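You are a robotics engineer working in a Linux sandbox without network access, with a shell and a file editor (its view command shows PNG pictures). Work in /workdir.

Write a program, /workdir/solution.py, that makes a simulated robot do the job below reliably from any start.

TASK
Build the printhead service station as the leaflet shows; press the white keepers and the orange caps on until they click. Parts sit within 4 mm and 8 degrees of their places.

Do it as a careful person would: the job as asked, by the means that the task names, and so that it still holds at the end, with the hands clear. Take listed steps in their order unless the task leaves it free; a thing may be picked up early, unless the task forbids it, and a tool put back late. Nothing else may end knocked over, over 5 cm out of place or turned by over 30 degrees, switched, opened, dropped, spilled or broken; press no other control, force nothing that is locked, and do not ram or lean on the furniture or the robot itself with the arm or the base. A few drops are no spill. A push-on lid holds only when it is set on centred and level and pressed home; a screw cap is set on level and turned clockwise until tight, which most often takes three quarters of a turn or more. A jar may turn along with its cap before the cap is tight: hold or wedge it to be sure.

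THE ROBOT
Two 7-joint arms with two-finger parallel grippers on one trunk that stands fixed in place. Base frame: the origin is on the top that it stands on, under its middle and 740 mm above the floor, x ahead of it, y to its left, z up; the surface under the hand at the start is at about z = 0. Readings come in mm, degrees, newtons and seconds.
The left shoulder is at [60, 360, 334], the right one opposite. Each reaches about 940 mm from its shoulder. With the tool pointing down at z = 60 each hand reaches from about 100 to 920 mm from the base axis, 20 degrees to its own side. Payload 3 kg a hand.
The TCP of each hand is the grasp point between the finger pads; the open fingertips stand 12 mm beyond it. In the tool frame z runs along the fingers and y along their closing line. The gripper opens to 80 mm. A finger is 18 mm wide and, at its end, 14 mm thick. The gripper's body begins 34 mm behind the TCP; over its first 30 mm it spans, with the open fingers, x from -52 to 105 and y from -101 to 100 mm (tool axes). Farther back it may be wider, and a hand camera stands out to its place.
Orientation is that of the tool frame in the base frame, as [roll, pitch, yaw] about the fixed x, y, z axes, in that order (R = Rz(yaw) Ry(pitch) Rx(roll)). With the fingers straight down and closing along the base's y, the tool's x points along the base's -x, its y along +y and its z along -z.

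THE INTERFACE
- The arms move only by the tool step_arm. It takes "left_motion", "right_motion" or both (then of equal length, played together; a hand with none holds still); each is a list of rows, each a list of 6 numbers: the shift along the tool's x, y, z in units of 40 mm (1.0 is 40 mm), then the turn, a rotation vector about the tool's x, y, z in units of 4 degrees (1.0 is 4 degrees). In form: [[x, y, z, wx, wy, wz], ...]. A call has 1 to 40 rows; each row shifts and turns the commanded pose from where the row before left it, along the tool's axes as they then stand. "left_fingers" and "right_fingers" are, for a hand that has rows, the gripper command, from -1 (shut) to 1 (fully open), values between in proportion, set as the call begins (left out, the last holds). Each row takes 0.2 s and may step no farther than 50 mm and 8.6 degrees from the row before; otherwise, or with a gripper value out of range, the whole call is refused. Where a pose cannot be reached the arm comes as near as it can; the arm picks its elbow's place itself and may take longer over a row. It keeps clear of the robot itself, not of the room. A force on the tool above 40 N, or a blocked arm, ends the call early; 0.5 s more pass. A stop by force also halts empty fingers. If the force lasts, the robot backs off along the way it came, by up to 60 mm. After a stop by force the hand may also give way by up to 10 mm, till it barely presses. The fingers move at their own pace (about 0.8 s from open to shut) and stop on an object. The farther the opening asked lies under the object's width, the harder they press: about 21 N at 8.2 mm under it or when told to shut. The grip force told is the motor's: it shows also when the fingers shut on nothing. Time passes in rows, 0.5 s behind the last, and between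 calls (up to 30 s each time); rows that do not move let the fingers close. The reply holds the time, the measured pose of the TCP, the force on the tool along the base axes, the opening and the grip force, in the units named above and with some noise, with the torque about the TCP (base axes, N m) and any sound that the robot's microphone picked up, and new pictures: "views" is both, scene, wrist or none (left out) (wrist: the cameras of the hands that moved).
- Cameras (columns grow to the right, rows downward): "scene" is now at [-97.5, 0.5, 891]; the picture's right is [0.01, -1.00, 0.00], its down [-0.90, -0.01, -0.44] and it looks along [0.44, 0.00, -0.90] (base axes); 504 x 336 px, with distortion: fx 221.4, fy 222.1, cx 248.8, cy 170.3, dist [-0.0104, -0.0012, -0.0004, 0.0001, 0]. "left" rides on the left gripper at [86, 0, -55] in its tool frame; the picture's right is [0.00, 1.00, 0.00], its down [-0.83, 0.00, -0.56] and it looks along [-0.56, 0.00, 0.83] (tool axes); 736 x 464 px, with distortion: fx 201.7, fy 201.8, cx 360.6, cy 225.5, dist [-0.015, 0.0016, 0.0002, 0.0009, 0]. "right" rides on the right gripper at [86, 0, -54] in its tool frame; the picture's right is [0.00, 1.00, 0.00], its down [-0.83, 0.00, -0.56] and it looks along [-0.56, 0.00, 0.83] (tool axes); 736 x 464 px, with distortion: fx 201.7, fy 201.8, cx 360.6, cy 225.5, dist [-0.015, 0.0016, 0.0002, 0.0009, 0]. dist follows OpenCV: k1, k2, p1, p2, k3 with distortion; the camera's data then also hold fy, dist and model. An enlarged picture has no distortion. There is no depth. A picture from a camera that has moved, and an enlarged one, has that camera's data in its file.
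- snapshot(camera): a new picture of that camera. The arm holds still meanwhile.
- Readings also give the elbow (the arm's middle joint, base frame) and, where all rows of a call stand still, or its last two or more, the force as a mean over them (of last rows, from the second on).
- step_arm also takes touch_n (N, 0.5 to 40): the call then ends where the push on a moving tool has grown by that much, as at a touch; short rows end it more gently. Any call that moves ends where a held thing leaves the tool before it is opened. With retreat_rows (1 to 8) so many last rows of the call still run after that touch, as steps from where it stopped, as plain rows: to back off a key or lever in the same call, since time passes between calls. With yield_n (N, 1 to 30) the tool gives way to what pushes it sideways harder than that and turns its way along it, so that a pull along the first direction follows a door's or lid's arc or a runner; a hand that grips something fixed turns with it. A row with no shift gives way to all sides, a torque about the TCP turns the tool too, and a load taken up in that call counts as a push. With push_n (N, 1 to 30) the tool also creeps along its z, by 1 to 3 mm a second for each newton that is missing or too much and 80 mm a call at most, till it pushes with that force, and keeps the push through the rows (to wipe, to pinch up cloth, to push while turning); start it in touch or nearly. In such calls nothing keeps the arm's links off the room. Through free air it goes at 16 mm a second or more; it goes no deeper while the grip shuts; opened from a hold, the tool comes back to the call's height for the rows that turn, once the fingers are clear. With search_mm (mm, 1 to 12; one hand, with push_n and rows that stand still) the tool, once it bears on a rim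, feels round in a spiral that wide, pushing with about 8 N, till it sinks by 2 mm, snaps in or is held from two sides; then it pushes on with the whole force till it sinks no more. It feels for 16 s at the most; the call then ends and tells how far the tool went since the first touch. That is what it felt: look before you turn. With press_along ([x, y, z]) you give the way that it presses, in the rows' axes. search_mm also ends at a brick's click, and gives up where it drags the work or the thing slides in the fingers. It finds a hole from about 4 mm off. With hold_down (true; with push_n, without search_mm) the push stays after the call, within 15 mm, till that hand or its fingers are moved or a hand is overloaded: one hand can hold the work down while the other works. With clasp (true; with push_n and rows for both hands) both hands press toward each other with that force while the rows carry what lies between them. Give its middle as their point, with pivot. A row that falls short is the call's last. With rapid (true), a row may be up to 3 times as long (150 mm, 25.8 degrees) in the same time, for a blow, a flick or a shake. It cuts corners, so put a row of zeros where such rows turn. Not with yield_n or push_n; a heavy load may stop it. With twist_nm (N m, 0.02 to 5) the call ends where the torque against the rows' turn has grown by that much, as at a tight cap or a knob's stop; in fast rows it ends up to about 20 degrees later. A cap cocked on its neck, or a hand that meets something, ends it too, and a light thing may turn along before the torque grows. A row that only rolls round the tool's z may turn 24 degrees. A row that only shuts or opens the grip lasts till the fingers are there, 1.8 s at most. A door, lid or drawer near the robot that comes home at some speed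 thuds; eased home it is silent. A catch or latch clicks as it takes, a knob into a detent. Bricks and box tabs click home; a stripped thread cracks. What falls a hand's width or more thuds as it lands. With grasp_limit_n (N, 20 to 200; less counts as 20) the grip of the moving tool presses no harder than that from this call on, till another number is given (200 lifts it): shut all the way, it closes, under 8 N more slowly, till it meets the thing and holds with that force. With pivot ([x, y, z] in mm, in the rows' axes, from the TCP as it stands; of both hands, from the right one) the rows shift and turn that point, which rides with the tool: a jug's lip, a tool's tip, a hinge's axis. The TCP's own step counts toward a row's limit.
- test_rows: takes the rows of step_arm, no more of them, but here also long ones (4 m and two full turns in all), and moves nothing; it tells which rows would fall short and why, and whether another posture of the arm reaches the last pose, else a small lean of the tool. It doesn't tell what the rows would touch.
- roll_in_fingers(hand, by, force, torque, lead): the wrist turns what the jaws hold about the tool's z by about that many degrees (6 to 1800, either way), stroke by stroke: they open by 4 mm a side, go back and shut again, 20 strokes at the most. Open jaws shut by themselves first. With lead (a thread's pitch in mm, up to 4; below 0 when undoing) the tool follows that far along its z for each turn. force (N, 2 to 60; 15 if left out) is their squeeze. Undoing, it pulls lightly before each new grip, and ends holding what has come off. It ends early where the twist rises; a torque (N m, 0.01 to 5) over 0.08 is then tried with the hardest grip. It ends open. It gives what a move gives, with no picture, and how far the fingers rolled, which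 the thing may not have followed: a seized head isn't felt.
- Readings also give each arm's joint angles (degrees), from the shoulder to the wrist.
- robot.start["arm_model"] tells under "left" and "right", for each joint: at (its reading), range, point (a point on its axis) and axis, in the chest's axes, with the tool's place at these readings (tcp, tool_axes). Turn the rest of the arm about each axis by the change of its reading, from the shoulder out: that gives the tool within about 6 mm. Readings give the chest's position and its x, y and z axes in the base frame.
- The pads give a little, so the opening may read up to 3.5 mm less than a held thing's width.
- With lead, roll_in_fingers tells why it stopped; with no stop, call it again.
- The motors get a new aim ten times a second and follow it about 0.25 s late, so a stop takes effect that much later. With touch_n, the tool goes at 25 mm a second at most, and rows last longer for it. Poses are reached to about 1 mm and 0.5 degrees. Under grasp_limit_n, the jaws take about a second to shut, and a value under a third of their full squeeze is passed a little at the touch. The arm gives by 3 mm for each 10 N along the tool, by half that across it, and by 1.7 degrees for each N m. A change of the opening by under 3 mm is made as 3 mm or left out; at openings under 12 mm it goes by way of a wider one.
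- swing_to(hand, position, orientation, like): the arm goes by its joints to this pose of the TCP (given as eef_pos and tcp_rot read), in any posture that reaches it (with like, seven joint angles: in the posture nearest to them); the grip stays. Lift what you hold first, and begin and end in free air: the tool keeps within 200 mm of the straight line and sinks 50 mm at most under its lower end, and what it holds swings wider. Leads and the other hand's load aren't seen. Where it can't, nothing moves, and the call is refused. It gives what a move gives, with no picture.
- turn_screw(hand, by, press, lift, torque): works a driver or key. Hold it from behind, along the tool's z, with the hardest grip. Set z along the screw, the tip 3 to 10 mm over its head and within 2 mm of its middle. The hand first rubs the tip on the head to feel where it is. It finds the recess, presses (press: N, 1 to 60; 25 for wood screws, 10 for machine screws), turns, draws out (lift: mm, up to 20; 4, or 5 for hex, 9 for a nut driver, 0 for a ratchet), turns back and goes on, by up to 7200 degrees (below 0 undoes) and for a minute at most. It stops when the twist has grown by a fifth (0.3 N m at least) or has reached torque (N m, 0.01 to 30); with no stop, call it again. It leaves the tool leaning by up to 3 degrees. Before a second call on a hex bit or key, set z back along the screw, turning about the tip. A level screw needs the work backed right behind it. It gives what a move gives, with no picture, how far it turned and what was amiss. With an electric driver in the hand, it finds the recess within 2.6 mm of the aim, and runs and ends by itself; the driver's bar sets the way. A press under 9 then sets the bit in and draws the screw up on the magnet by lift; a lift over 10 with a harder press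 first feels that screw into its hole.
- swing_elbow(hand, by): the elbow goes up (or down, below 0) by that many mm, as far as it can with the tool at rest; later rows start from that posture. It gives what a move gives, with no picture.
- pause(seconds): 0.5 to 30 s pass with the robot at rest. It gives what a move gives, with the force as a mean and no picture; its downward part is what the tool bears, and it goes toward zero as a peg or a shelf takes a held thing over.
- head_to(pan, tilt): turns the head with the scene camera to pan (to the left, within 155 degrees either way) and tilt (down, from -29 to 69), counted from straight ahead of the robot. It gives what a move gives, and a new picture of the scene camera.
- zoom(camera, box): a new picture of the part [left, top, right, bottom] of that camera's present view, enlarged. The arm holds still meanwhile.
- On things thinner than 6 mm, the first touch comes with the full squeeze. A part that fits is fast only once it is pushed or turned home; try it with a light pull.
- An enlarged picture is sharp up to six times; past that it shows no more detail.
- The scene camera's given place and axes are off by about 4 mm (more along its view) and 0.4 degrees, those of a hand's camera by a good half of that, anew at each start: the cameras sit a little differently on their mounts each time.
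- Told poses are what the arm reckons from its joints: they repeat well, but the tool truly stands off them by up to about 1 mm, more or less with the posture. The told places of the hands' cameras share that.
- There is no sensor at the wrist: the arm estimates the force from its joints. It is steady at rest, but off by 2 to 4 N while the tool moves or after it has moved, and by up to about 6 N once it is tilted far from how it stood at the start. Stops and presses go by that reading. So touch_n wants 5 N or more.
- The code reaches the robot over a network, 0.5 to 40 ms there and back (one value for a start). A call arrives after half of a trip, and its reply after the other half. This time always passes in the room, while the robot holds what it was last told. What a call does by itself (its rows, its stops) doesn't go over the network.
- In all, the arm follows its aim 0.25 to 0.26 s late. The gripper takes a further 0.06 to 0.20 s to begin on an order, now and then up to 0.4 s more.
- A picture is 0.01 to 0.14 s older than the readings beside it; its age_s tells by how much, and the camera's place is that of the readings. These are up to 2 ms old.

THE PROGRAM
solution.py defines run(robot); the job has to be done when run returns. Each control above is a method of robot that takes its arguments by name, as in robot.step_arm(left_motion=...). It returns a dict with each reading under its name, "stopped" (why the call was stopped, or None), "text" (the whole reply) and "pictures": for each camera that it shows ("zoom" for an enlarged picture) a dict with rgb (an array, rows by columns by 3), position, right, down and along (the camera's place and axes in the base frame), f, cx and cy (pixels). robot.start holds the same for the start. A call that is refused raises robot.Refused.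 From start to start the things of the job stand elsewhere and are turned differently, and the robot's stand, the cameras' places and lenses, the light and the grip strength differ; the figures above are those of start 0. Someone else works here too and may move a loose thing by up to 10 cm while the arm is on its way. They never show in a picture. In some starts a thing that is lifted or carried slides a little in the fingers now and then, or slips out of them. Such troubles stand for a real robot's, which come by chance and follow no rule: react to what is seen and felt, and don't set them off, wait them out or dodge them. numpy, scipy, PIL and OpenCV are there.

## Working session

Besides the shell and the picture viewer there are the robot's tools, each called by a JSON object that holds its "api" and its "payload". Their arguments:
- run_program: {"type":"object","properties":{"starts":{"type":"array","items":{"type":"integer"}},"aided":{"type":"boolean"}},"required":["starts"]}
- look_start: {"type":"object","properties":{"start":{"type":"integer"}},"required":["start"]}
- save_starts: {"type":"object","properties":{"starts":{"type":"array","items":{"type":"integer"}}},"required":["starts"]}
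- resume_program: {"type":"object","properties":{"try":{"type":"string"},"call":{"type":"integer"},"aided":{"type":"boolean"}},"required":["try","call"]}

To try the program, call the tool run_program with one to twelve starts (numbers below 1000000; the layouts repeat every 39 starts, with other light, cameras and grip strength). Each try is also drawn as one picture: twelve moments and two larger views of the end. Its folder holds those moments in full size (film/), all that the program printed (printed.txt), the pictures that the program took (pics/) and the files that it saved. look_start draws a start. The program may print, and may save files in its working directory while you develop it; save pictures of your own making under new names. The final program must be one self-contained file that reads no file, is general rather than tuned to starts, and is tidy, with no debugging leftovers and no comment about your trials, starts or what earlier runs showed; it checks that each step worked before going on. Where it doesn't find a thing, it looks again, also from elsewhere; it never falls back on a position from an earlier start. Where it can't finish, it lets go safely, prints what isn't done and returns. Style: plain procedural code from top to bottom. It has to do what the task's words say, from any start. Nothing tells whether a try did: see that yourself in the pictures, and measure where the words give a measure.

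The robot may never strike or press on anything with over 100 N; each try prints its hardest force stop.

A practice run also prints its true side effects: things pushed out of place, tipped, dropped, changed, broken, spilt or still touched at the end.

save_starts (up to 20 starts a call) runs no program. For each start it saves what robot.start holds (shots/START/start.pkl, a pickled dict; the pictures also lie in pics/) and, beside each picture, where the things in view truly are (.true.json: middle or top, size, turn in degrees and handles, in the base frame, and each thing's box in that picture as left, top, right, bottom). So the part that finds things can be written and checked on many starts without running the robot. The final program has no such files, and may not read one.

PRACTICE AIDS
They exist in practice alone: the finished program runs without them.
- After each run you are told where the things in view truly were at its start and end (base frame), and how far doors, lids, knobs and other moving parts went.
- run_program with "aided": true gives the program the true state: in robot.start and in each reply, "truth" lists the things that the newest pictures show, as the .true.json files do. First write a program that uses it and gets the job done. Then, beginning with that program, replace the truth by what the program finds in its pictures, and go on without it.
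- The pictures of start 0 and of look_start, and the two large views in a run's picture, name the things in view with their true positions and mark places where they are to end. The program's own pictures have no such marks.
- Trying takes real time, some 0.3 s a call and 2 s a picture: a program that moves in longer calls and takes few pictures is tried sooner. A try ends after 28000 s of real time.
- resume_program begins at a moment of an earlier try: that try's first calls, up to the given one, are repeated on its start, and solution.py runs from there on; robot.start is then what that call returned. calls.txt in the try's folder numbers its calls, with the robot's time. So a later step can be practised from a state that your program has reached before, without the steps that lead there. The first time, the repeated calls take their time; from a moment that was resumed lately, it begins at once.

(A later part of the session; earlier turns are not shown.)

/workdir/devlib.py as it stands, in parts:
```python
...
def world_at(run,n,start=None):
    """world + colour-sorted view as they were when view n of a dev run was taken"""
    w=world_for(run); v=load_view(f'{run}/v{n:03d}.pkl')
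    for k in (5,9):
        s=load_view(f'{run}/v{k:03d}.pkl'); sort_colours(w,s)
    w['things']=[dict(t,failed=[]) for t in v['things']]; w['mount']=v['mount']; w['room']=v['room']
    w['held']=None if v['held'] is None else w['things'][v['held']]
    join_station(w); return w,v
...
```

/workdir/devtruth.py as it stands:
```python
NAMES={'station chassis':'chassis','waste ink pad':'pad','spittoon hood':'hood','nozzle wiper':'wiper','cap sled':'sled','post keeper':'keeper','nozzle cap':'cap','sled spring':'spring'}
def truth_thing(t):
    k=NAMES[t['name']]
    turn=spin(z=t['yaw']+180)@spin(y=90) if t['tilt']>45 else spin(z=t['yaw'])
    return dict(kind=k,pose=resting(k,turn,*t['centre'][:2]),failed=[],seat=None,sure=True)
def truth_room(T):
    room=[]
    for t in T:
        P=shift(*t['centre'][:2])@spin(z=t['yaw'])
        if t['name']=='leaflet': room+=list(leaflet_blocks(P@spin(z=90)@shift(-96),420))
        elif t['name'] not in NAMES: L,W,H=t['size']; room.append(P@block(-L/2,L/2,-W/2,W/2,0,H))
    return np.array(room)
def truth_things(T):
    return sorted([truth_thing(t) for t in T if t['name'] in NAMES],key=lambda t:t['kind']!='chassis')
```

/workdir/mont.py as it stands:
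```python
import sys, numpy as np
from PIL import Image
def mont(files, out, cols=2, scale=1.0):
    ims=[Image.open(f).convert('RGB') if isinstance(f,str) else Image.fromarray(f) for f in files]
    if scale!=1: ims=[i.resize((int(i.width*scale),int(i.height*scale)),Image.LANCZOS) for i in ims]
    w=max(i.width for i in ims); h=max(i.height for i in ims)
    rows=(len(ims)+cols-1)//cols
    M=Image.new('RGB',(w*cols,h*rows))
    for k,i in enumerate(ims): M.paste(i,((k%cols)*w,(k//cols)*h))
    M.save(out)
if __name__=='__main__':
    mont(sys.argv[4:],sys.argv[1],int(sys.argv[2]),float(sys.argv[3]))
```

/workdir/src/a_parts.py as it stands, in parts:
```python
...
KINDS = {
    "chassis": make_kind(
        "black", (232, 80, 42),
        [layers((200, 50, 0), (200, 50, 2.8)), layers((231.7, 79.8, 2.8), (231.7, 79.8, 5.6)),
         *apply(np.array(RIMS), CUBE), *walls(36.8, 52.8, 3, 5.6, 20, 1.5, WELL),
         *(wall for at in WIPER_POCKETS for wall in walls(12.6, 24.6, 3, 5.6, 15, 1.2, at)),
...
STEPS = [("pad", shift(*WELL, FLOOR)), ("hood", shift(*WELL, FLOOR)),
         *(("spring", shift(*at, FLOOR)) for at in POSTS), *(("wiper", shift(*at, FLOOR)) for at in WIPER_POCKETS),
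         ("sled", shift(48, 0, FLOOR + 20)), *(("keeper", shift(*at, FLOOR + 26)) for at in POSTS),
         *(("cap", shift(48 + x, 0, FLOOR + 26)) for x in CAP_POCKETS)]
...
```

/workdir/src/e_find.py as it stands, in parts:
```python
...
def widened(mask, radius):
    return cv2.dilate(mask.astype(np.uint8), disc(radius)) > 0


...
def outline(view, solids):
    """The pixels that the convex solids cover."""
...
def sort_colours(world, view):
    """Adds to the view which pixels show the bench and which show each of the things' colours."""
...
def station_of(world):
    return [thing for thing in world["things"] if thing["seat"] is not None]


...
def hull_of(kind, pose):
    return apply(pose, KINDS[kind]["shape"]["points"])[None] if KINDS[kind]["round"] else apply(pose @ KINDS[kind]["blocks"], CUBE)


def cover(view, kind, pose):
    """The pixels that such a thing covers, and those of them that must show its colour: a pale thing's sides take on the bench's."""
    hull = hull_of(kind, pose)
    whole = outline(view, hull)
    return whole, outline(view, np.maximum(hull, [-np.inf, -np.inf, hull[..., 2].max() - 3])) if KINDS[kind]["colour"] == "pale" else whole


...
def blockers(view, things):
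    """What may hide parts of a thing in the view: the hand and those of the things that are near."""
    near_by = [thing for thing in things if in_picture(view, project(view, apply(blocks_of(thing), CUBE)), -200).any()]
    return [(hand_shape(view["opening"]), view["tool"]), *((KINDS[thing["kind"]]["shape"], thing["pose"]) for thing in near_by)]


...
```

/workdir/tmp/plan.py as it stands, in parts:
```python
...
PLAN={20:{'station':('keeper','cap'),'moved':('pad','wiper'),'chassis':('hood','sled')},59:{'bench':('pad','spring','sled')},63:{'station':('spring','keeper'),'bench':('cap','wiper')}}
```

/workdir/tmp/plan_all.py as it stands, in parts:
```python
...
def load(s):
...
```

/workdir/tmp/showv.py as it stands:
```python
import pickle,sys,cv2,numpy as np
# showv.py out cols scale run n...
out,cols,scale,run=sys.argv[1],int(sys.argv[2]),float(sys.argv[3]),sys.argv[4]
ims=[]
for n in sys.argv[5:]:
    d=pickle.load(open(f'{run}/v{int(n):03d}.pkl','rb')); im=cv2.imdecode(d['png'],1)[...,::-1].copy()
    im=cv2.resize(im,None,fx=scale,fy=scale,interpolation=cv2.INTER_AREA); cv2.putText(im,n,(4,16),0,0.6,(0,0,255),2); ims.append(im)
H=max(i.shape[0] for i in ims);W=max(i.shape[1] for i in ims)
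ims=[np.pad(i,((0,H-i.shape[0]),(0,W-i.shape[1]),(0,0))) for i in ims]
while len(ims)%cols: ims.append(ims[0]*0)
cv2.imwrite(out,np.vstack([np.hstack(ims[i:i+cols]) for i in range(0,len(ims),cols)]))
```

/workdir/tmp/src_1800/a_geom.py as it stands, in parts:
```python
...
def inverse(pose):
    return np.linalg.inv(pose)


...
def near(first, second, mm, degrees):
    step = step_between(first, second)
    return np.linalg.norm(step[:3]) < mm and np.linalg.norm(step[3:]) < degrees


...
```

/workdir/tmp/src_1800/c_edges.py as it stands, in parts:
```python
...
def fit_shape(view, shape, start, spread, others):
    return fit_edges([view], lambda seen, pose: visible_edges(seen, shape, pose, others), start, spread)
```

{"api": "run_program", "payload": {"starts": [16,18,20,25,23,48,59,63], "aided": true}}

```text
start 16: the program ran to its end; ended at 951 s after 537 calls; force stops 0; side effects: none; picture: runs/035_start16/film.png
truly, at the start (base frame, mm): station chassis middle [271.0, 28.0, 21.0], turned -90.0 degrees; waste ink pad middle [359.0, 147.0, 14.0], turned -21.0 degrees; spittoon hood middle [208.0, 380.0, 17.0], turned -129.0 degrees; nozzle wiper middle [370.0, 246.0, 16.0], turned -7.0 degrees; nozzle wiper middle [347.0, -51.0, 16.0], turned -15.0 degrees; sled spring middle [262.0, 304.0, 10.0], turned 91.0 degrees; sled spring middle [379.0, -24.0, 10.0], turned 100.0 degrees; cap sled middle [165.0, -149.0, 6.0], turned 113.0 degrees; post keeper middle [129.0, 27.0, 7.0], turned -53.0 degrees; post keeper middle [332.0, -258.0, 7.0], turned -135.0 degrees; nozzle cap middle [80.0, -218.0, 7.0], turned -133.0 degrees; nozzle cap middle [414.0, -117.0, 7.0], turned -29.0 degrees; nozzle cap middle [179.0, 5.0, 7.0],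 turned 165.0 degrees; nozzle cap middle [36.0, -178.0, 7.0], turned 21.0 degrees; leaflet middle [553.0, 13.0, 133.0], turned -89.0 degrees; pack of surface wipes middle [551.0, 445.0, 27.0], turned -83.0 degrees
truly, at the end (base frame, mm): station chassis middle [272.0, 31.0, 21.0], turned -91.0 degrees; waste ink pad middle [274.0, 117.0, 20.0], turned -91.0 degrees; spittoon hood middle [273.0, 117.0, 23.0], turned -90.0 degrees; nozzle wiper middle [289.0, 66.0, 22.0], turned -91.0 degrees; nozzle wiper middle [257.0, 67.0, 22.0], turned 89.0 degrees; cap sled middle [271.0, -17.0, 32.0], turned 89.0 degrees; post keeper middle [271.0, -65.0, 39.0], turned -122.0 degrees; post keeper middle [272.0, 31.0, 39.0], turned -114.0 degrees; nozzle cap middle [272.0, 11.0, 41.0], turned -91.0 degrees; nozzle cap middle [271.0, -46.0, 41.0], turned -92.0 degrees; nozzle cap middle [271.0, -27.0, 41.0], turned -91.0 degrees; nozzle cap middle [271.0, -8.0, 41.0], turned -91.0 degrees; pack of surface wipes middle [551.0, 445.0, 27.0], turned -83.0 degrees

start 18: the program ran to its end; ended at 831 s after 477 calls; force stops 0; side effects: none; picture: runs/035_start18/film.png
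truly, at the start (base frame, mm): station chassis middle [144.0, 80.0, 21.0], turned 96.0 degrees; waste ink pad middle [447.0, 287.0, 14.0], turned 91.0 degrees; spittoon hood middle [252.0, 421.0, 17.0], turned -177.0 degrees; nozzle wiper middle [329.0, 311.0, 16.0], turned -72.0 degrees; nozzle wiper middle [365.0, 86.0, 16.0], turned -174.0 degrees; sled spring middle [446.0, -49.0, 10.0], turned -147.0 degrees; cap sled middle [349.0, -239.0, 6.0], turned 92.0 degrees; post keeper middle [394.0, 174.0, 7.0], turned -115.0 degrees; post keeper middle [181.0, -110.0, 7.0], turned -137.0 degrees; nozzle cap middle [358.0, 22.0, 7.0], turned -58.0 degrees; nozzle cap middle [333.0, -80.0, 7.0], turned 22.0 degrees; nozzle cap middle [158.0, -210.0, 7.0], turned -147.0 degrees; nozzle cap middle [415.0, -243.0, 7.0], turned -126.0 degrees; leaflet middle [610.0, 75.0, 133.0], turned -90.0 degrees; pack of surface wipes middle [601.0, 495.0, 27.0], turned -83.0 degrees
truly, at the end (base frame, mm): station chassis middle [145.0, 78.0, 21.0], turned 96.0 degrees; waste ink pad middle [154.0, -8.0, 20.0], turned -84.0 degrees; spittoon hood middle [154.0, -8.0, 23.0], turned 96.0 degrees; nozzle wiper middle [133.0, 40.0, 22.0], turned -84.0 degrees; nozzle wiper middle [165.0, 43.0, 22.0], turned -84.0 degrees; cap sled middle [140.0, 125.0, 32.0], turned 96.0 degrees; post keeper middle [135.0, 173.0, 39.0], turned 116.0 degrees; nozzle cap middle [137.0, 153.0, 41.0], turned 96.0 degrees; nozzle cap middle [139.0, 134.0, 41.0], turned -84.0 degrees; nozzle cap middle [143.0, 97.0, 41.0], turned -84.0 degrees; nozzle cap middle [141.0, 116.0, 41.0], turned -84.0 degrees; pack of surface wipes middle [601.0, 495.0, 27.0], turned -83.0 degrees; sticky notes middle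 [601.0, -765.0, 5.0], turned -102.0 degrees

start 20: the program ran to its end; ended at 3653 s after 2331 calls; force stops 0; side effects: none; picture: runs/035_start20/film.png
truly, at the start (base frame, mm): station chassis middle [199.0, -67.0, 21.0], turned -42.0 degrees; waste ink pad middle [272.0, 215.0, 14.0], turned 179.0 degrees; spittoon hood middle [441.0, 133.0, 17.0], turned 12.0 degrees; nozzle wiper middle [485.0, 324.0, 16.0], turned -143.0 degrees; nozzle wiper middle [238.0, 121.0, 16.0], turned -25.0 degrees; sled spring middle [356.0, -41.0, 10.0], turned 52.0 degrees; cap sled middle [404.0, -199.0, 6.0], turned -134.0 degrees; post keeper middle [307.0, -297.0, 7.0], turned 179.0 degrees; post keeper middle [430.0, -314.0, 7.0], turned 19.0 degrees; nozzle cap middle [453.0, -52.0, 7.0], turned -76.0 degrees; nozzle cap middle [247.0, -289.0, 7.0], turned -66.0 degrees; nozzle cap middle [303.0, -222.0, 7.0], turned 53.0 degrees; nozzle cap middle [202.0, -344.0, 7.0], turned 80.0 degrees; leaflet middle [601.0, -16.0, 133.0], turned -90.0 degrees; pack of surface wipes middle [601.0, 395.0, 27.0], turned -83.0 degrees
truly, at the end (base frame, mm): station chassis middle [181.0, -30.0, 21.0], turned -43.0 degrees; waste ink pad middle [118.0, 29.0, 20.0], turned 137.0 degrees; spittoon hood middle [117.0, 29.0, 23.0], turned 137.0 degrees; nozzle wiper middle [485.0, 324.0, 16.0], turned -143.0 degrees; nozzle wiper middle [238.0, 121.0, 16.0], turned -25.0 degrees; sled spring middle [320.0, 40.0, 10.0], turned -55.0 degrees; sled spring middle [182.0, -30.0, 16.0], turned 12.0 degrees; cap sled middle [404.0, -199.0, 6.0], turned -134.0 degrees; post keeper middle [307.0, -297.0, 7.0], turned 179.0 degrees; post keeper middle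 [430.0, -314.0, 7.0], turned 19.0 degrees; nozzle cap middle [453.0, -52.0, 7.0], turned -76.0 degrees; nozzle cap middle [247.0, -289.0, 7.0], turned -66.0 degrees; nozzle cap middle [303.0, -222.0, 7.0], turned 53.0 degrees; nozzle cap middle [202.0, -344.0, 7.0], turned 80.0 degrees; pack of surface wipes middle [601.0, 395.0, 27.0], turned -83.0 degrees
Not done: these parts are not in place: spring, spring, wiper, wiper, sled, keeper, keeper, cap, cap, cap, cap

start 25: the program ran to its end; ended at 703 s after 442 calls; force stops 2, the hardest at 40 N; side effects: none; picture: runs/035_start25/film.png
truly, at the start (base frame, mm): station chassis middle [256.0, 173.0, 21.0], turned -36.0 degrees; waste ink pad middle [364.0, -77.0, 14.0], turned 162.0 degrees; spittoon hood middle [293.0, 444.0, 17.0], turned -94.0 degrees; nozzle wiper middle [354.0, 27.0, 16.0], turned 177.0 degrees; nozzle wiper middle [275.0, -55.0, 16.0], turned 133.0 degrees; sled spring middle [474.0, -108.0, 10.0], turned -172.0 degrees; sled spring middle [465.0, 127.0, 10.0], turned -24.0 degrees; cap sled middle [452.0, -207.0, 6.0], turned -112.0 degrees; post keeper middle [457.0, -13.0, 7.0], turned -141.0 degrees; post keeper middle [366.0, -152.0, 7.0], turned -124.0 degrees; nozzle cap middle [474.0, -69.0, 7.0], turned -148.0 degrees; nozzle cap middle [150.0, 10.0, 7.0], turned -78.0 degrees; nozzle cap middle [422.0, 118.0, 7.0], turned 143.0 degrees; nozzle cap middle [217.0, -139.0, 7.0], turned 108.0 degrees; leaflet middle [610.0, 75.0, 133.0], turned -90.0 degrees; pack of surface wipes middle [601.0, 495.0, 27.0], turned -83.0 degrees
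truly, at the end (base frame, mm): station chassis middle [248.0, 177.0, 21.0], turned -36.0 degrees; waste ink pad middle [179.0, 227.0, 20.0], turned 144.0 degrees; spittoon hood middle [178.0, 227.0, 23.0], turned -36.0 degrees; nozzle wiper middle [210.0, 185.0, 22.0], turned -36.0 degrees; nozzle wiper middle [228.0, 211.0, 22.0], turned 144.0 degrees; sled spring middle [250.0, 177.0, 16.0], turned -72.0 degrees; sled spring middle [325.0, 121.0, 16.0], turned -61.0 degrees; cap sled middle [287.0, 149.0, 32.0], turned -36.0 degrees; post keeper middle [326.0, 121.0, 39.0], turned -132.0 degrees; post keeper middle [248.0, 177.0, 39.0], turned -47.0 degrees; nozzle cap middle [279.0, 154.0, 41.0], turned -35.0 degrees; nozzle cap middle [295.0, 143.0, 41.0], turned -36.0 degrees; nozzle cap middle [264.0, 165.0, 41.0], turned -35.0 degrees; nozzle cap middle [310.0, 132.0, 41.0], turned -36.0 degrees; pack of surface wipes middle [601.0, 495.0, 27.0], turned -83.0 degrees; sticky notes middle [601.0, -765.0, 5.0], turned -102.0 degrees

start 23: the program ran to its end; ended at 901 s after 506 calls; force stops 0; side effects: none; picture: runs/035_start23/film.png
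truly, at the start (base frame, mm): station chassis middle [253.0, -275.0, 21.0], turned -21.0 degrees; waste ink pad middle [321.0, 58.0, 14.0], turned -23.0 degrees; spittoon hood middle [112.0, -17.0, 17.0], turned 71.0 degrees; nozzle wiper middle [330.0, 172.0, 16.0], turned 122.0 degrees; nozzle wiper middle [528.0, 200.0, 16.0], turned 126.0 degrees; sled spring middle [449.0, 229.0, 10.0], turned 114.0 degrees; sled spring middle [242.0, -87.0, 10.0], turned 128.0 degrees; cap sled middle [390.0, -86.0, 6.0], turned -1.0 degrees; post keeper middle [427.0, -301.0, 7.0], turned -140.0 degrees; post keeper middle [276.0, -143.0, 7.0], turned 160.0 degrees; nozzle cap middle [406.0, -454.0, 7.0], turned 106.0 degrees; nozzle cap middle [212.0, -32.0, 7.0], turned 73.0 degrees; nozzle cap middle [265.0, -386.0, 7.0], turned -74.0 degrees; leaflet middle [581.0, -84.0, 133.0], turned -93.0 degrees
truly, at the end (base frame, mm): station chassis middle [253.0, -278.0, 21.0], turned -21.0 degrees; waste ink pad middle [173.0, -246.0, 20.0], turned -22.0 degrees; spittoon hood middle [173.0, -246.0, 23.0], turned 159.0 degrees; nozzle wiper middle [226.0, -250.0, 22.0], turned 159.0 degrees; nozzle wiper middle [214.0, -280.0, 22.0], turned 159.0 degrees; sled spring middle [342.0, -313.0, 16.0], turned 92.0 degrees; cap sled middle [298.0, -296.0, 32.0], turned -21.0 degrees; post keeper middle [253.0, -278.0, 39.0], turned -138.0 degrees; post keeper middle [343.0, -313.0, 39.0], turned 133.0 degrees; nozzle cap middle [272.0, -285.0, 41.0], turned 159.0 degrees; nozzle cap middle [325.0, -306.0, 41.0], turned -21.0 degrees; nozzle cap middle [289.0, -292.0, 41.0], turned -22.0 degrees; nozzle cap middle [307.0, -299.0, 41.0], turned 159.0 degrees; pack of surface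 wipes middle [601.0, 345.0, 27.0], turned -83.0 degrees; mug middle [601.0, 735.0, 48.0], turned -125.0 degrees

start 48: the program ran to its end; ended at 758 s after 461 calls; force stops 0; side effects: none; picture: runs/035_start48/film.png
truly, at the start (base frame, mm): station chassis middle [256.0, -54.0, 21.0], turned 16.0 degrees; waste ink pad middle [454.0, 198.0, 14.0], turned 37.0 degrees; spittoon hood middle [101.0, 87.0, 17.0], turned 178.0 degrees; nozzle wiper middle [214.0, 51.0, 16.0], turned 132.0 degrees; nozzle wiper middle [239.0, 312.0, 16.0], turned -44.0 degrees; cap sled middle [417.0, 32.0, 6.0], turned -87.0 degrees; post keeper middle [411.0, -155.0, 7.0], turned 153.0 degrees; post keeper middle [459.0, -351.0, 7.0], turned 123.0 degrees; nozzle cap middle [123.0, -199.0, 7.0], turned 54.0 degrees; nozzle cap middle [362.0, -282.0, 7.0], turned -31.0 degrees; nozzle cap middle [307.0, -181.0, 7.0], turned -26.0 degrees; nozzle cap middle [216.0, -319.0, 7.0], turned -1.0 degrees; leaflet middle [604.0, 1.0, 133.0], turned -92.0 degrees
truly, at the end (base frame, mm): station chassis middle [255.0, -54.0, 21.0], turned 16.0 degrees; waste ink pad middle [173.0, -78.0, 20.0], turned 17.0 degrees; spittoon hood middle [172.0, -79.0, 23.0], turned -164.0 degrees; nozzle wiper middle [216.0, -49.0, 22.0], turned -164.0 degrees; nozzle wiper middle [225.0, -79.0, 22.0], turned 16.0 degrees; cap sled middle [301.0, -41.0, 32.0], turned -164.0 degrees; post keeper middle [347.0, -27.0, 39.0], turned 169.0 degrees; post keeper middle [255.0, -54.0, 39.0], turned 162.0 degrees; nozzle cap middle [310.0, -38.0, 41.0], turned 17.0 degrees; nozzle cap middle [292.0, -43.0, 41.0], turned -163.0 degrees; nozzle cap middle [328.0, -33.0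, 41.0], turned 16.0 degrees; nozzle cap middle [274.0, -49.0, 41.0], turned 17.0 degrees; pack of surface wipes middle [601.0, 395.0, 27.0], turned -83.0 degrees

start 59: the program ran to its end; ended at 937 s after 562 calls; force stops 0; side effects: none; picture: runs/035_start59/film.png
truly, at the start (base frame, mm): station chassis middle [199.0, -67.0, 21.0], turned -42.0 degrees; waste ink pad middle [272.0, 215.0, 14.0], turned 179.0 degrees; spittoon hood middle [441.0, 133.0, 17.0], turned 12.0 degrees; nozzle wiper middle [485.0, 324.0, 16.0], turned -143.0 degrees; nozzle wiper middle [238.0, 121.0, 16.0], turned -25.0 degrees; sled spring middle [356.0, -41.0, 10.0], turned 52.0 degrees; cap sled middle [404.0, -199.0, 6.0], turned -134.0 degrees; post keeper middle [307.0, -297.0, 7.0], turned 179.0 degrees; post keeper middle [430.0, -314.0, 7.0], turned 19.0 degrees; nozzle cap middle [453.0, -52.0, 7.0], turned -76.0 degrees; nozzle cap middle [247.0, -289.0, 7.0], turned -66.0 degrees; nozzle cap middle [303.0, -222.0, 7.0], turned 53.0 degrees; nozzle cap middle [202.0, -344.0, 7.0], turned 80.0 degrees; leaflet middle [601.0, -16.0, 133.0], turned -90.0 degrees; pack of surface wipes middle [601.0, 395.0, 27.0], turned -83.0 degrees
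truly, at the end (base frame, mm): station chassis middle [203.0, -70.0, 21.0], turned -42.0 degrees; waste ink pad middle [139.0, -13.0, 20.0], turned 138.0 degrees; spittoon hood middle [139.0, -13.0, 23.0], turned 138.0 degrees; nozzle wiper middle [187.0, -35.0, 22.0], turned 138.0 degrees; nozzle wiper middle [165.0, -58.0, 22.0], turned -42.0 degrees; cap sled middle [238.0, -103.0, 32.0], turned 138.0 degrees; post keeper middle [203.0, -70.0, 39.0], turned -134.0 degrees; post keeper middle [274.0, -135.0, 39.0], turned -24.0 degrees; nozzle cap middle [259.0, -122.0, 41.0], turned -42.0 degrees; nozzle cap middle [217.0, -84.0, 41.0], turned -42.0 degrees; nozzle cap middle [231.0, -97.0, 41.0], turned -42.0 degrees; nozzle cap middle [245.0, -110.0, 41.0], turned -42.0 degrees; pack of surface wipes middle [601.0, 395.0, 27.0], turned -83.0 degrees; mug middle [601.0, 785.0, 48.0], turned -125.0 degrees

start 63: the program ran to its end; ended at 976 s after 556 calls; force stops 0; side effects: none; picture: runs/035_start63/film.png
truly, at the start (base frame, mm): station chassis middle [316.0, -125.0, 21.0], turned -90.0 degrees; waste ink pad middle [331.0, 67.0, 14.0], turned 123.0 degrees; spittoon hood middle [412.0, 31.0, 17.0], turned -16.0 degrees; nozzle wiper middle [248.0, 156.0, 16.0], turned 135.0 degrees; nozzle wiper middle [65.0, 124.0, 16.0], turned 85.0 degrees; sled spring middle [236.0, -129.0, 10.0], turned 126.0 degrees; cap sled middle [458.0, -288.0, 6.0], turned -92.0 degrees; post keeper middle [238.0, -291.0, 7.0], turned -127.0 degrees; post keeper middle [400.0, -241.0, 7.0], turned 30.0 degrees; nozzle cap middle [326.0, -271.0, 7.0], turned -111.0 degrees; nozzle cap middle [302.0, -364.0, 7.0], turned -74.0 degrees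; nozzle cap middle [183.0, -98.0, 7.0], turned 105.0 degrees; nozzle cap middle [386.0, -382.0, 7.0], turned 133.0 degrees; leaflet middle [610.0, -125.0, 133.0], turned -90.0 degrees; pack of surface wipes middle [601.0, 295.0, 27.0], turned -83.0 degrees
truly, at the end (base frame, mm): station chassis middle [317.0, -123.0, 21.0], turned -87.0 degrees; spittoon hood middle [313.0, -37.0, 23.0], turned -87.0 degrees; nozzle wiper middle [331.0, -87.0, 22.0], turned 93.0 degrees; nozzle wiper middle [299.0, -88.0, 22.0], turned 93.0 degrees; sled spring middle [317.0, -123.0, 16.0], turned 128.0 degrees; cap sled middle [319.0, -172.0, 32.0], turned -87.0 degrees; post keeper middle [322.0, -219.0, 39.0], turned 145.0 degrees; post keeper middle [317.0, -123.0, 39.0], turned 61.0 degrees; nozzle cap middle [318.0, -143.0, 41.0], turned 92.0 degrees; nozzle cap middle [319.0, -162.0, 41.0], turned 93.0 degrees; nozzle cap middle [321.0, -200.0, 41.0], turned -88.0 degrees; nozzle cap middle [320.0, -181.0, 41.0], turned 93.0 degrees; mug middle [601.0, 685.0, 48.0], turned -125.0 degrees; pack of surface wipes middle [601.0, 295.0, 27.0], turned -83.0 degrees
```

```bash
cd /workdir; cat > tmp/sm.sh <<'E'
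#!/bin/bash
for d in "$@"; do echo "== $d: $(grep -c snap $d/log.txt) snaps"; grep "PLAN\|SLIDE\|SURVEY\|INSPECT\|REFUSED\|FELL\|PUT BACK\|UNREACH\|DRAG\|EXP\|passed its" $d/log.txt | sed "s/.*passed its.*/STOP/; s/REFUSED.*/REF/; s/UNREACH.*/UNR/; s/    //; s/[(),']//g; s/PLAN //; s/INSPECT /I/; s/left/L/; s/right/R/" | cut -c1-30 | head -${N:-90} | tr '\n' ';'; echo; done
E
chmod +x tmp/sm.sh; N=50 tmp/sm.sh runs/035_start20; tmp/sm.sh runs/035_start{16,18,25,23,48,59,63};  grep -B4 -A3 "passed its limit" runs/035_start25/log.txt | sed 's/ stops so far: [0-9]*, the hardest at [0-9]* N//' | cut -c1-200
```

```text
== runs/035_start20: 0 snaps
SURVEY;EXP moved pad [-16.87 -49.15  ;pad R -1 36;pad R -1 52;EXP moved chassis [  7.5  -29.;hood R -1 65;PUT BACK;SURVEY;hood L -1 65;spring L -1 12;FELL;Ispring 110;spring L -1 12;PUT BACK;spring L -1 12;PUT BACK;spring L -1 12;PUT BACK;spring L -1 12;PUT BACK;spring L -1 12;PUT BACK;spring L -1 12;PUT BACK;spring L -1 12;PUT BACK;spring L -1 12;PUT BACK;spring L -1 12;PUT BACK;spring L -1 12;PUT BACK;spring L -1 12;PUT BACK;spring L -1 12;PUT BACK;spring L -1 12;PUT BACK;spring L -1 12;PUT BACK;spring L -1 12;PUT BACK;spring L -1 12;PUT BACK;spring L -1 12;PUT BACK;spring L -1 12;PUT BACK;spring L -1 12;PUT BACK;
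== runs/035_start16: 6 snaps
SURVEY;pad R -1 52;hood R -1 49;Ihood 110;Ihood 30;hood R -1 49;Ihood 110;Ihood 30;hood L -1 65;FELL;Ihood 110;Ihood 30;hood L -1 49;spring L -1 12;spring R -1 12;wiper R -1 24;wiper R -1 12;sled L -1 36;keeper L -1 14;keeper L -1 14;Icap 30;cap L 1 28;cap L 0 28;cap L -1 28;Icap 30;cap L 1 18;cap L 0 28;FELL;Icap 110;Icap 30;cap R 1 28;Icap 110;Icap 30;cap R 1 28;cap L 0 28;cap L -1 28;Icap 30;cap L 1 28;cap R 0 28;cap L -1 28;Icap 30;cap L 0 28;Icap 110;Icap 30;cap L 0 28;cap L -1 28;
== runs/035_start18: 6 snaps
SURVEY;pad L -1 36;hood L -1 49;spring R -1 12;spring R -1 12;wiper R -1 12;FELL;Iwiper 110;wiper R -1 12;Iwiper 30;wiper R 1 31;Iwiper 110;Iwiper 30;wiper L 1 31;Iwiper 110;Iwiper 30;wiper L 1 31;wiper L 0 24;wiper R -1 12;sled R -1 36;keeper R -1 14;keeper R -1 14;Icap 30;cap L 0 28;cap L -1 28;Icap 30;cap L 0 28;cap L -1 28;Icap 30;cap L 0 28;cap R -1 28;Icap 30;cap R 0 28;cap R -1 28;
== runs/035_start25: 6 snaps
SURVEY;pad R -1 52;hood R -1 65;spring R -1 12;spring R -1 12;wiper R -1 24;wiper R -1 12;sled R -1 36;keeper R -1 14;keeper R -1 14;Icap 30;cap R 1 28;cap R 0 28;cap R -1 28;Icap 30;cap R 1 28;STOP;cap R 0 28;cap R -1 28;Icap 30;cap R 1 18;STOP;cap L 0 28;cap L -1 28;Icap 30;cap L 0 28;cap L -1 28;
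== runs/035_start23: 6 snaps
SURVEY;pad L -1 36;hood L -1 49;spring L -1 12;spring L -1 12;wiper L 0 24;wiper L -1 24;wiper L -1 12;sled L -1 36;keeper L -1 14;Ikeeper 110;keeper L -1 14;Ikeeper 30;keeper L -1 14;FELL;Ikeeper 110;Ikeeper 30;keeper L 1 14;Ikeeper 110;Ikeeper 30;keeper L 1 14;FELL;Ikeeper 110;Ikeeper 30;keeper L -1 14;Icap 30;cap R 0 28;cap L -1 28;Icap 30;cap L 0 28;cap L -1 28;Icap 30;cap R 1 28;cap R 0 28;cap L -1 28;Icap 30;cap R 0 28;cap L -1 28;
== runs/035_start48: 6 snaps
SURVEY;pad L -1 52;hood R -1 49;spring L -1 12;spring L -1 12;wiper R -1 24;wiper R -1 12;sled R -1 36;keeper R -1 14;keeper R -1 14;Icap 30;cap L 1 28;cap R 0 28;cap R -1 28;Icap 30;cap L 0 28;cap L -1 28;Icap 30;cap L 1 28;cap R 0 28;Icap 110;Icap 30;cap R 0 28;cap R -1 28;Icap 30;cap L 1 28;cap R 0 28;cap R -1 28;
== runs/035_start59: 6 snaps
SURVEY;pad L -1 52;EXP drop pad [-34.26 -56.22   ;FELL;Ipad 110;Ipad 30;pad R -1 52;hood R -1 65;spring L -1 12;EXP drop spring [-77.99 -12.9 ;FELL;Ispring 110;spring L -1 12;Ispring 30;spring L -1 12;FELL;Ispring 110;Ispring 30;spring L 1 12;spring L 0 12;spring L -1 12;wiper L -1 24;wiper L -1 12;sled L -1 36;EXP drop sled [-67.43  39.79  ;FELL;Isled 110;Isled 30;sled L -1 36;keeper L -1 14;keeper L -1 14;Icap 30;cap L 1 18;cap L 0 28;cap L -1 28;Icap 30;cap L 1 28;cap L 0 28;cap L -1 28;Icap 30;cap L 1 18;cap L 0 28;cap L -1 28;Icap 30;cap L 1 18;cap L 0 28;cap L -1 28;
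== runs/035_start63: 6 snaps
SURVEY;pad L -1 52;hood L -1 49;spring L -1 12;EXP drop spring [ 8.33 -0.35  ;FELL;Ispring 110;Ispring 30;spring L -1 12;spring L -1 12;FELL;Ispring 110;Ispring 30;spring L -1 12;wiper L -1 24;EXP drop wiper [  24.15 -114.8;FELL;Iwiper 110;wiper R -1 24;Iwiper 30;wiper R -1 12;sled R 0 51;sled R -1 36;keeper L -1 14;EXP drop keeper [-29.09 -11.38;FELL;Ikeeper 110;Ikeeper 30;keeper L -1 14;keeper L -1 14;Icap 30;cap L 1 28;EXP drop cap [12.08 82.74  0. ;FELL;Icap 110;Icap 30;cap L 1 28;cap L 0 28;cap L -1 28;Icap 30;cap L 0 28;cap L -1 28;Icap 30;cap R 0 28;FELL;Icap 110;Icap 30;cap R 0 28;cap R -1 28;Icap 30;cap L 0 28;cap L -1 28;
  868  437.2 step_ r {'right_fingers': -0.050000000000000044} [467.3, -73.0, 79.5] F [-1.9, 0.8, -1.1] w 38.1 
    view 57
      seen cap [474.58 -68.23   6.5 ] [-1.  0.  0.] 1.51 0.79 | [(1.51, 0.79), (1.07, 0.54), (0.81, 0.57), (0.29, 0.44)]
  874  440.1 step_ r  [470.6, -70.7, 54.3] F [-0.5, -0.1, -2.4] w 38.1 
  877  442.6 step_ r {'touch_n': 7} [475.3, -68.2, 14.8] F [0.1, -0.1, 0.0] w 38.1  stopped in row 9 (right hand): the force on the tool passed its limit at 40 N (the readings are from after the stop)
  880  443.9 step_ r {'right_fingers': -1.0} [475.3, -68.3, 14.7] F [0.5, -0.3, -0.1] w 26.2 
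    took [-0.4  -0.77  0.56  0.27 -0.07 -0.08] 28.0 26.2
  883  445.5 step_ r  [467.3, -72.9, 78.9] F [0.0, 0.6, -3.2] w 26.2 
--
 1063  536.8 step_ r {'right_fingers': -0.30000000000000004} [150.2, 10.8, 78.0] F [-0.8, 0.0, -0.1] w 28.3 
    view 64
      seen cap [149.77   9.9    6.5 ] [ 1. -0.  0.] 1.41 0.71 | [(1.41, 0.71), (1.13, 0.61), (0.75, 0.4), (0.64, 0.3), (0.64, 0.44)]
 1067  538.6 step_ r  [150.3, 9.7, 52.7] F [-0.2, 0.3, -0.2] w 28.3 
 1070  540.9 step_ r {'touch_n': 7} [150.0, 9.9, 13.6] F [-2.0, -1.1, -1.2] w 28.3  stopped in row 8 (right hand): the force on the tool passed its limit at 40 N (the readings are from after the stop)
 1072  542.5 step_ r {'right_fingers': -1.0} [150.0, 9.9, 13.6] F [-2.1, -0.7, -1.3] w 16.1 
    took [ 0.23 -0.    0.6   0.02 -0.1  -0.1 ] 18.0 16.1
 1074  544.0 step_ r  [150.0, 9.6, 77.7] F [0.1, 0.0, -0.9] w 16.1 
```

```bash
cd /workdir; f() { sed 's/ stops so far: [0-9]*, the hardest at [0-9]* N//; s/stopped in row \([0-9]*\) ([a-z]* hand): the force on the tool changed.*/TOUCH\1/; s/, .press_along[^}]*//' runs/$1/log.txt | cut -c1-170; }; f 035_start20 | grep -m1 -B16 -A42 "FELL"
```

```text
  484  233.1 step_ l  [199.1, -65.7, 73.7] F [0.7, -0.6, -0.1] w 0.0 
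    view 36
    grip [ 1.28 -0.03  1.35 -0.   -0.62 -0.  ] 0.54
    grip [-3.94  0.01 -4.71  0.    1.88 -0.  ] 0.62
    station [-0.04 -0.04  0.07  0.01 -0.   -0.01] 0.79
  488  234.3 step_ l  [203.0, -68.6, 69.0] F [0.5, -1.6, 1.8] w 0.0 
  490  236.4 step_ l {'touch_n': 7} [202.7, -68.8, 54.2] F [0.6, -0.2, 3.1] w 0.0  TOUCH8
    down [ 0.73 -0.03 28.23  0.05 -0.13 -0.09]
    down [ 0.73 -0.03 28.23  0.05 -0.13 -0.09]
    down [ 0.73 -0.03 28.23  0.05 -0.13 -0.09]
    down [ 0.73 -0.03 28.23  0.05 -0.13 -0.09]
  492  237.1 step_ l  [203.2, -68.3, 68.7] F [0.7, -1.0, 0.0] w 0.0 
  492  237.9 step_ l  [203.0, -68.5, 68.6] F [0.7, -0.9, 0.0] w 0.0 
    view 37
    grip [0. 0. 0. 0. 0. 0.] 0.0
    grip [0. 0. 0. 0. 0. 0.] 0.0
    FELL
  496  239.3 step_ l  [201.8, -68.5, 119.9] F [-1.1, -0.2, 0.7] w 0.0 
    INSPECT spring 110
  506  245.3 swing l  [238.0, -88.9, 128.0] F [-0.5, -0.3, 0.7] w 0.0 [  63   10    6  141   -2   29 -140]
  507  247.0 step_ l {'left_fingers': 1.0} [237.6, -88.9, 128.0] F [-0.2, -0.1, 0.7] w 80.0 
    view 38
      seen spring [196.47  82.36  10.  ] [ 0. -0.  1.] 0.72 0.83 | [(0.69, 0.82), (0.69, 0.83)]
      seen spring [-49.55 102.15  10.  ] [ 0. -0.  1.] 0.67 0.12 | [(0.49, 0.33), (0.47, 0.29)]
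  514  250.6 swing l  [223.1, -34.6, 128.3] F [0.1, -1.9, 0.4] w 80.0 [ 67   3   1 152   0  26 -52]
    view 39
      seen spring [ 306.49 -297.89    6.  ] [ 1. -0. -0.] 1.15 0.63 | [(1.08, 0.64)]
      seen spring [196.49  82.36  10.  ] [0. 0. 1.] 0.72 0.83 | [(0.69, 0.82), (0.69, 0.83)]
      seen spring [-49.61 102.06  10.  ] [-0.  0.  1.] 0.65 0.12 | [(0.49, 0.33), (0.47, 0.3)]
    PLAN spring ('left', -1, 12)
  544  264.6 swing l  [198.3, 69.6, 87.9] F [0.5, -0.5, 1.4] w 80.0 [ 65  -1  -1 165  -8  23 -17]
  546  266.3 step_ l {'left_fingers': -0.44999999999999996} [198.4, 69.3, 87.9] F [0.4, 0.2, 2.2] w 22.1 
    view 40
      seen spring [197.35  79.98  10.  ] [-0.  0.  1.] 1.72 0.79 | [(1.71, 0.78)]
  550  268.0 step_ l  [196.9, 72.8, 63.0] F [0.3, 0.2, 2.3] w 22.1 
  552  270.3 step_ l {'touch_n': 7} [197.5, 79.5, 23.2] F [-0.6, -0.3, 4.0] w 22.1 
  553  271.6 step_ l {'left_fingers': -1.0} [197.5, 79.5, 23.2] F [-0.7, -0.3, 4.1] w 11.5 
    took [0.15 0.35 0.06 0.2  0.   0.1 ] 12.0 11.5
  555  273.1 step_ l  [197.2, 70.0, 88.3] F [-0.7, 1.5, 1.8] w 11.5 
  557  274.7 swing l  [253.8, -71.9, 184.3] F [-0.1, 0.5, 1.3] w 11.5 [ 63  -2   3 150   3  21 -10]
  559  276.3 swing l  [199.2, -66.7, 93.9] F [0.5, -1.2, 0.0] w 11.5 [ 65  13   6 142   5  32  25]
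    view 41
    grip [-0.6  -0.02 -0.19 -0.   -1.78 -0.  ] 0.76
    grip [-2.01 -0.02  1.48  0.01  3.06  0.  ] 0.75
    station [ 0.06 -0.23  0.01  0.    0.   -0.08] 0.76
  563  277.6 step_ l  [198.9, -67.0, 72.2] F [0.8, 0.7, 0.6] w 11.5 
    view 42
    grip [-0.77 -0.    0.25  0.03 -0.88  0.01] 0.78
    grip [-0.98  0.01  0.36  0.03 -1.01  0.01] 0.77
    station [ 0.05 -0.01 -0.01  0.    0.   -0.08] 0.76
  567  278.8 step_ l  [198.6, -66.6, 72.2] F [0.9, -0.5, 1.1] w 11.5 
  571  281.7 step_ l {'touch_n': 7} [199.6, -67.6, 49.3] F [-0.4, 0.1, 3.5] w 11.5  TOUCH12
    down [ 0.48 -1.14 20.03  0.08 -0.16 -0.16]
  576  284.4 step_ l {'push_n': 8} [199.8, -67.9, 49.0] F [-0.9, 1.8, 7.8] w 11.5 
    down [ 0.68 -1.44 19.73  0.08 -0.16 -0.16]
  584  287.1 step_ l {'push_n': 8} [199.8, -68.1, 48.8] F [1.5, 0.3, 9.0] w 11.5 
    down [ 0.68 -1.64 19.53 -0.13 -0.24 -0.14]
  591  289.8 step_ l {'push_n': 8} [199.8, -67.8, 48.6] F [-0.4, 0.7, 7.2] w 11.5 
    down [ 0.68 -1.34 19.33  0.01 -0.23 -0.16]
```

```bash
cd /workdir; python3 tmp/showv.py tmp/o.png 3 0.6 runs/035_start20 35 36 37 38 39 41; python3 -c "
import cv2; print(cv2.imread('/workdir/tmp/o.png').shape)"
```

```text
(554, 1326, 3)
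```

View /workdir/tmp/o.png

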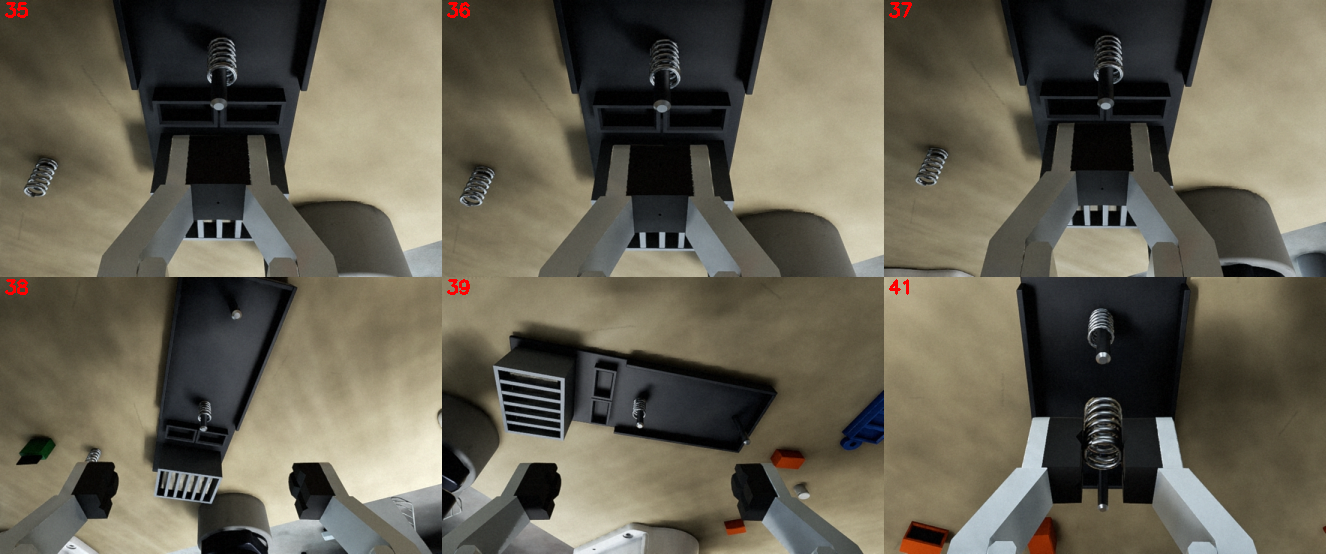

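```bash
cd /workdir; cat > tmp/t20.py <<'E'
exec(open('/workdir/devlib.py').read())
import re,collections
out=collections.defaultdict(list)
for run in sys.argv[2:]:
    L=open(run+'/log.txt').read().split('\n'); items=[]; hover=None
    for i,l in enumerate(L):
        if l.startswith('    view') and L[i+1].startswith('    grip') and ' swing ' in L[i-1]: hover=int(l.split()[1])
        if l.startswith('    view') and L[i+1].startswith('    seated'): items.append((hover,int(l.split()[1])))
    for hover,n in items:
        w,v=world_at(run,n); st=w['things'][0]['pose']
        th=[t for t in w['things'] if t['seat'] is None and any(k==t['kind'] and near(st@s,t['pose'],0.5,1) for k,s in STEPS)][0]; kind=th['kind']; seat=inverse(st)@th['pose']
        for lab,m in (('full',n),('empty',hover)):
            w,v=world_at(run,m); sort_colours(w,v); pose=w['things'][0]['pose']@seat
            oth=station_of(w)+([dict(w['held'],pose=v['tool']@inverse(v['tool'])@w['held']['pose'])] if w['held'] else [])
            oth=blockers(v,oth)
            p,share=fit_shape(v,KINDS[kind]['shape'],pose,[1.5,1.5,0.7,2,2,0.03 if KINDS[kind]['round'] else 2],oth)
            inside,lit=cover(v,kind,p); lit&=v['seen']
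            if w['held']: lit&=~widened(outline(v,hull_of(kind,w['held']['pose'])),8)
            col=KINDS[kind]['colour']; col='pale' if col=='grey' else col
            out[kind,lab].append((share,(lit&v['colours'][col]).sum()/max(lit.sum(),1),lit.sum()/max(inside.sum(),1)))
pickle.dump(dict(out),open(sys.argv[1],'wb'))
E
(timeout 560 python3 tmp/t20.py tmp/s1.pkl runs/034_start{1,3,9,10,12} &  timeout 560 python3 tmp/t20.py tmp/s2.pkl runs/035_start{16,18,25,23,48}; wait); python3 - <<'E'
import pickle,numpy as np
a,b=[pickle.load(open('/workdir/tmp/s%d.pkl'%i,'rb')) for i in (1,2)]
for k in a:
    x=np.array(a[k]+b[k]); print(k,len(x),'share',np.percentile(x[:,0],[0,10,50,90,100]).round(2),'colour',np.percentile(x[:,1],[0,10,50,90,100]).round(2),'vis',np.percentile(x[:,2],[0,50]).round(2))
E
```

```text
('pad', 'full') 10 share [0.78 0.79 0.83 0.84 0.84] colour [0.88 0.88 0.96 0.97 0.97] vis [0.68 0.74]
('pad', 'empty') 10 share [0.41 0.44 0.51 0.56 0.56] colour [0.   0.   0.   0.01 0.06] vis [0.43 0.55]
('hood', 'full') 10 share [0.76 0.77 0.8  0.83 0.84] colour [0.07 0.08 0.41 0.84 0.95] vis [1. 1.]
('hood', 'empty') 10 share [0.28 0.3  0.35 0.39 0.39] colour [0.   0.   0.31 0.46 0.47] vis [0. 1.]
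('spring', 'full') 20 share [0.46 0.67 0.75 0.8  0.81] colour [0.23 0.24 0.48 0.64 0.68] vis [1. 1.]
('spring', 'empty') 20 share [0.14 0.2  0.29 0.42 0.5 ] colour [0.   0.   0.   0.   0.24] vis [1. 1.]
('wiper', 'full') 20 share [0.66 0.71 0.76 0.82 0.84] colour [0.43 0.44 0.71 0.87 0.9 ] vis [1. 1.]
('wiper', 'empty') 20 share [0.3  0.31 0.42 0.58 0.63] colour [0.   0.   0.   0.17 0.19] vis [1. 1.]
('sled', 'full') 10 share [0.72 0.73 0.78 0.81 0.81] colour [0.94 0.94 0.95 0.96 0.97] vis [1. 1.]
('sled', 'empty') 10 share [0.2  0.22 0.3  0.39 0.41] colour [0. 0. 0. 0. 0.] vis [1. 1.]
('keeper', 'full') 20 share [0.66 0.71 0.78 0.81 0.82] colour [0.9  0.92 0.96 0.99 1.  ] vis [0.58 0.66]
('keeper', 'empty') 20 share [0.26 0.34 0.42 0.48 0.49] colour [0.04 0.05 0.1  0.13 0.13] vis [0.58 0.67]
('cap', 'full') 40 share [0.75 0.77 0.78 0.8  0.82] colour [0.89 0.92 1.   1.   1.  ] vis [1. 1.]
('cap', 'empty') 40 share [0.42 0.46 0.53 0.57 0.61] colour [0.   0.   0.09 0.23 0.41] vis [1. 1.]
```

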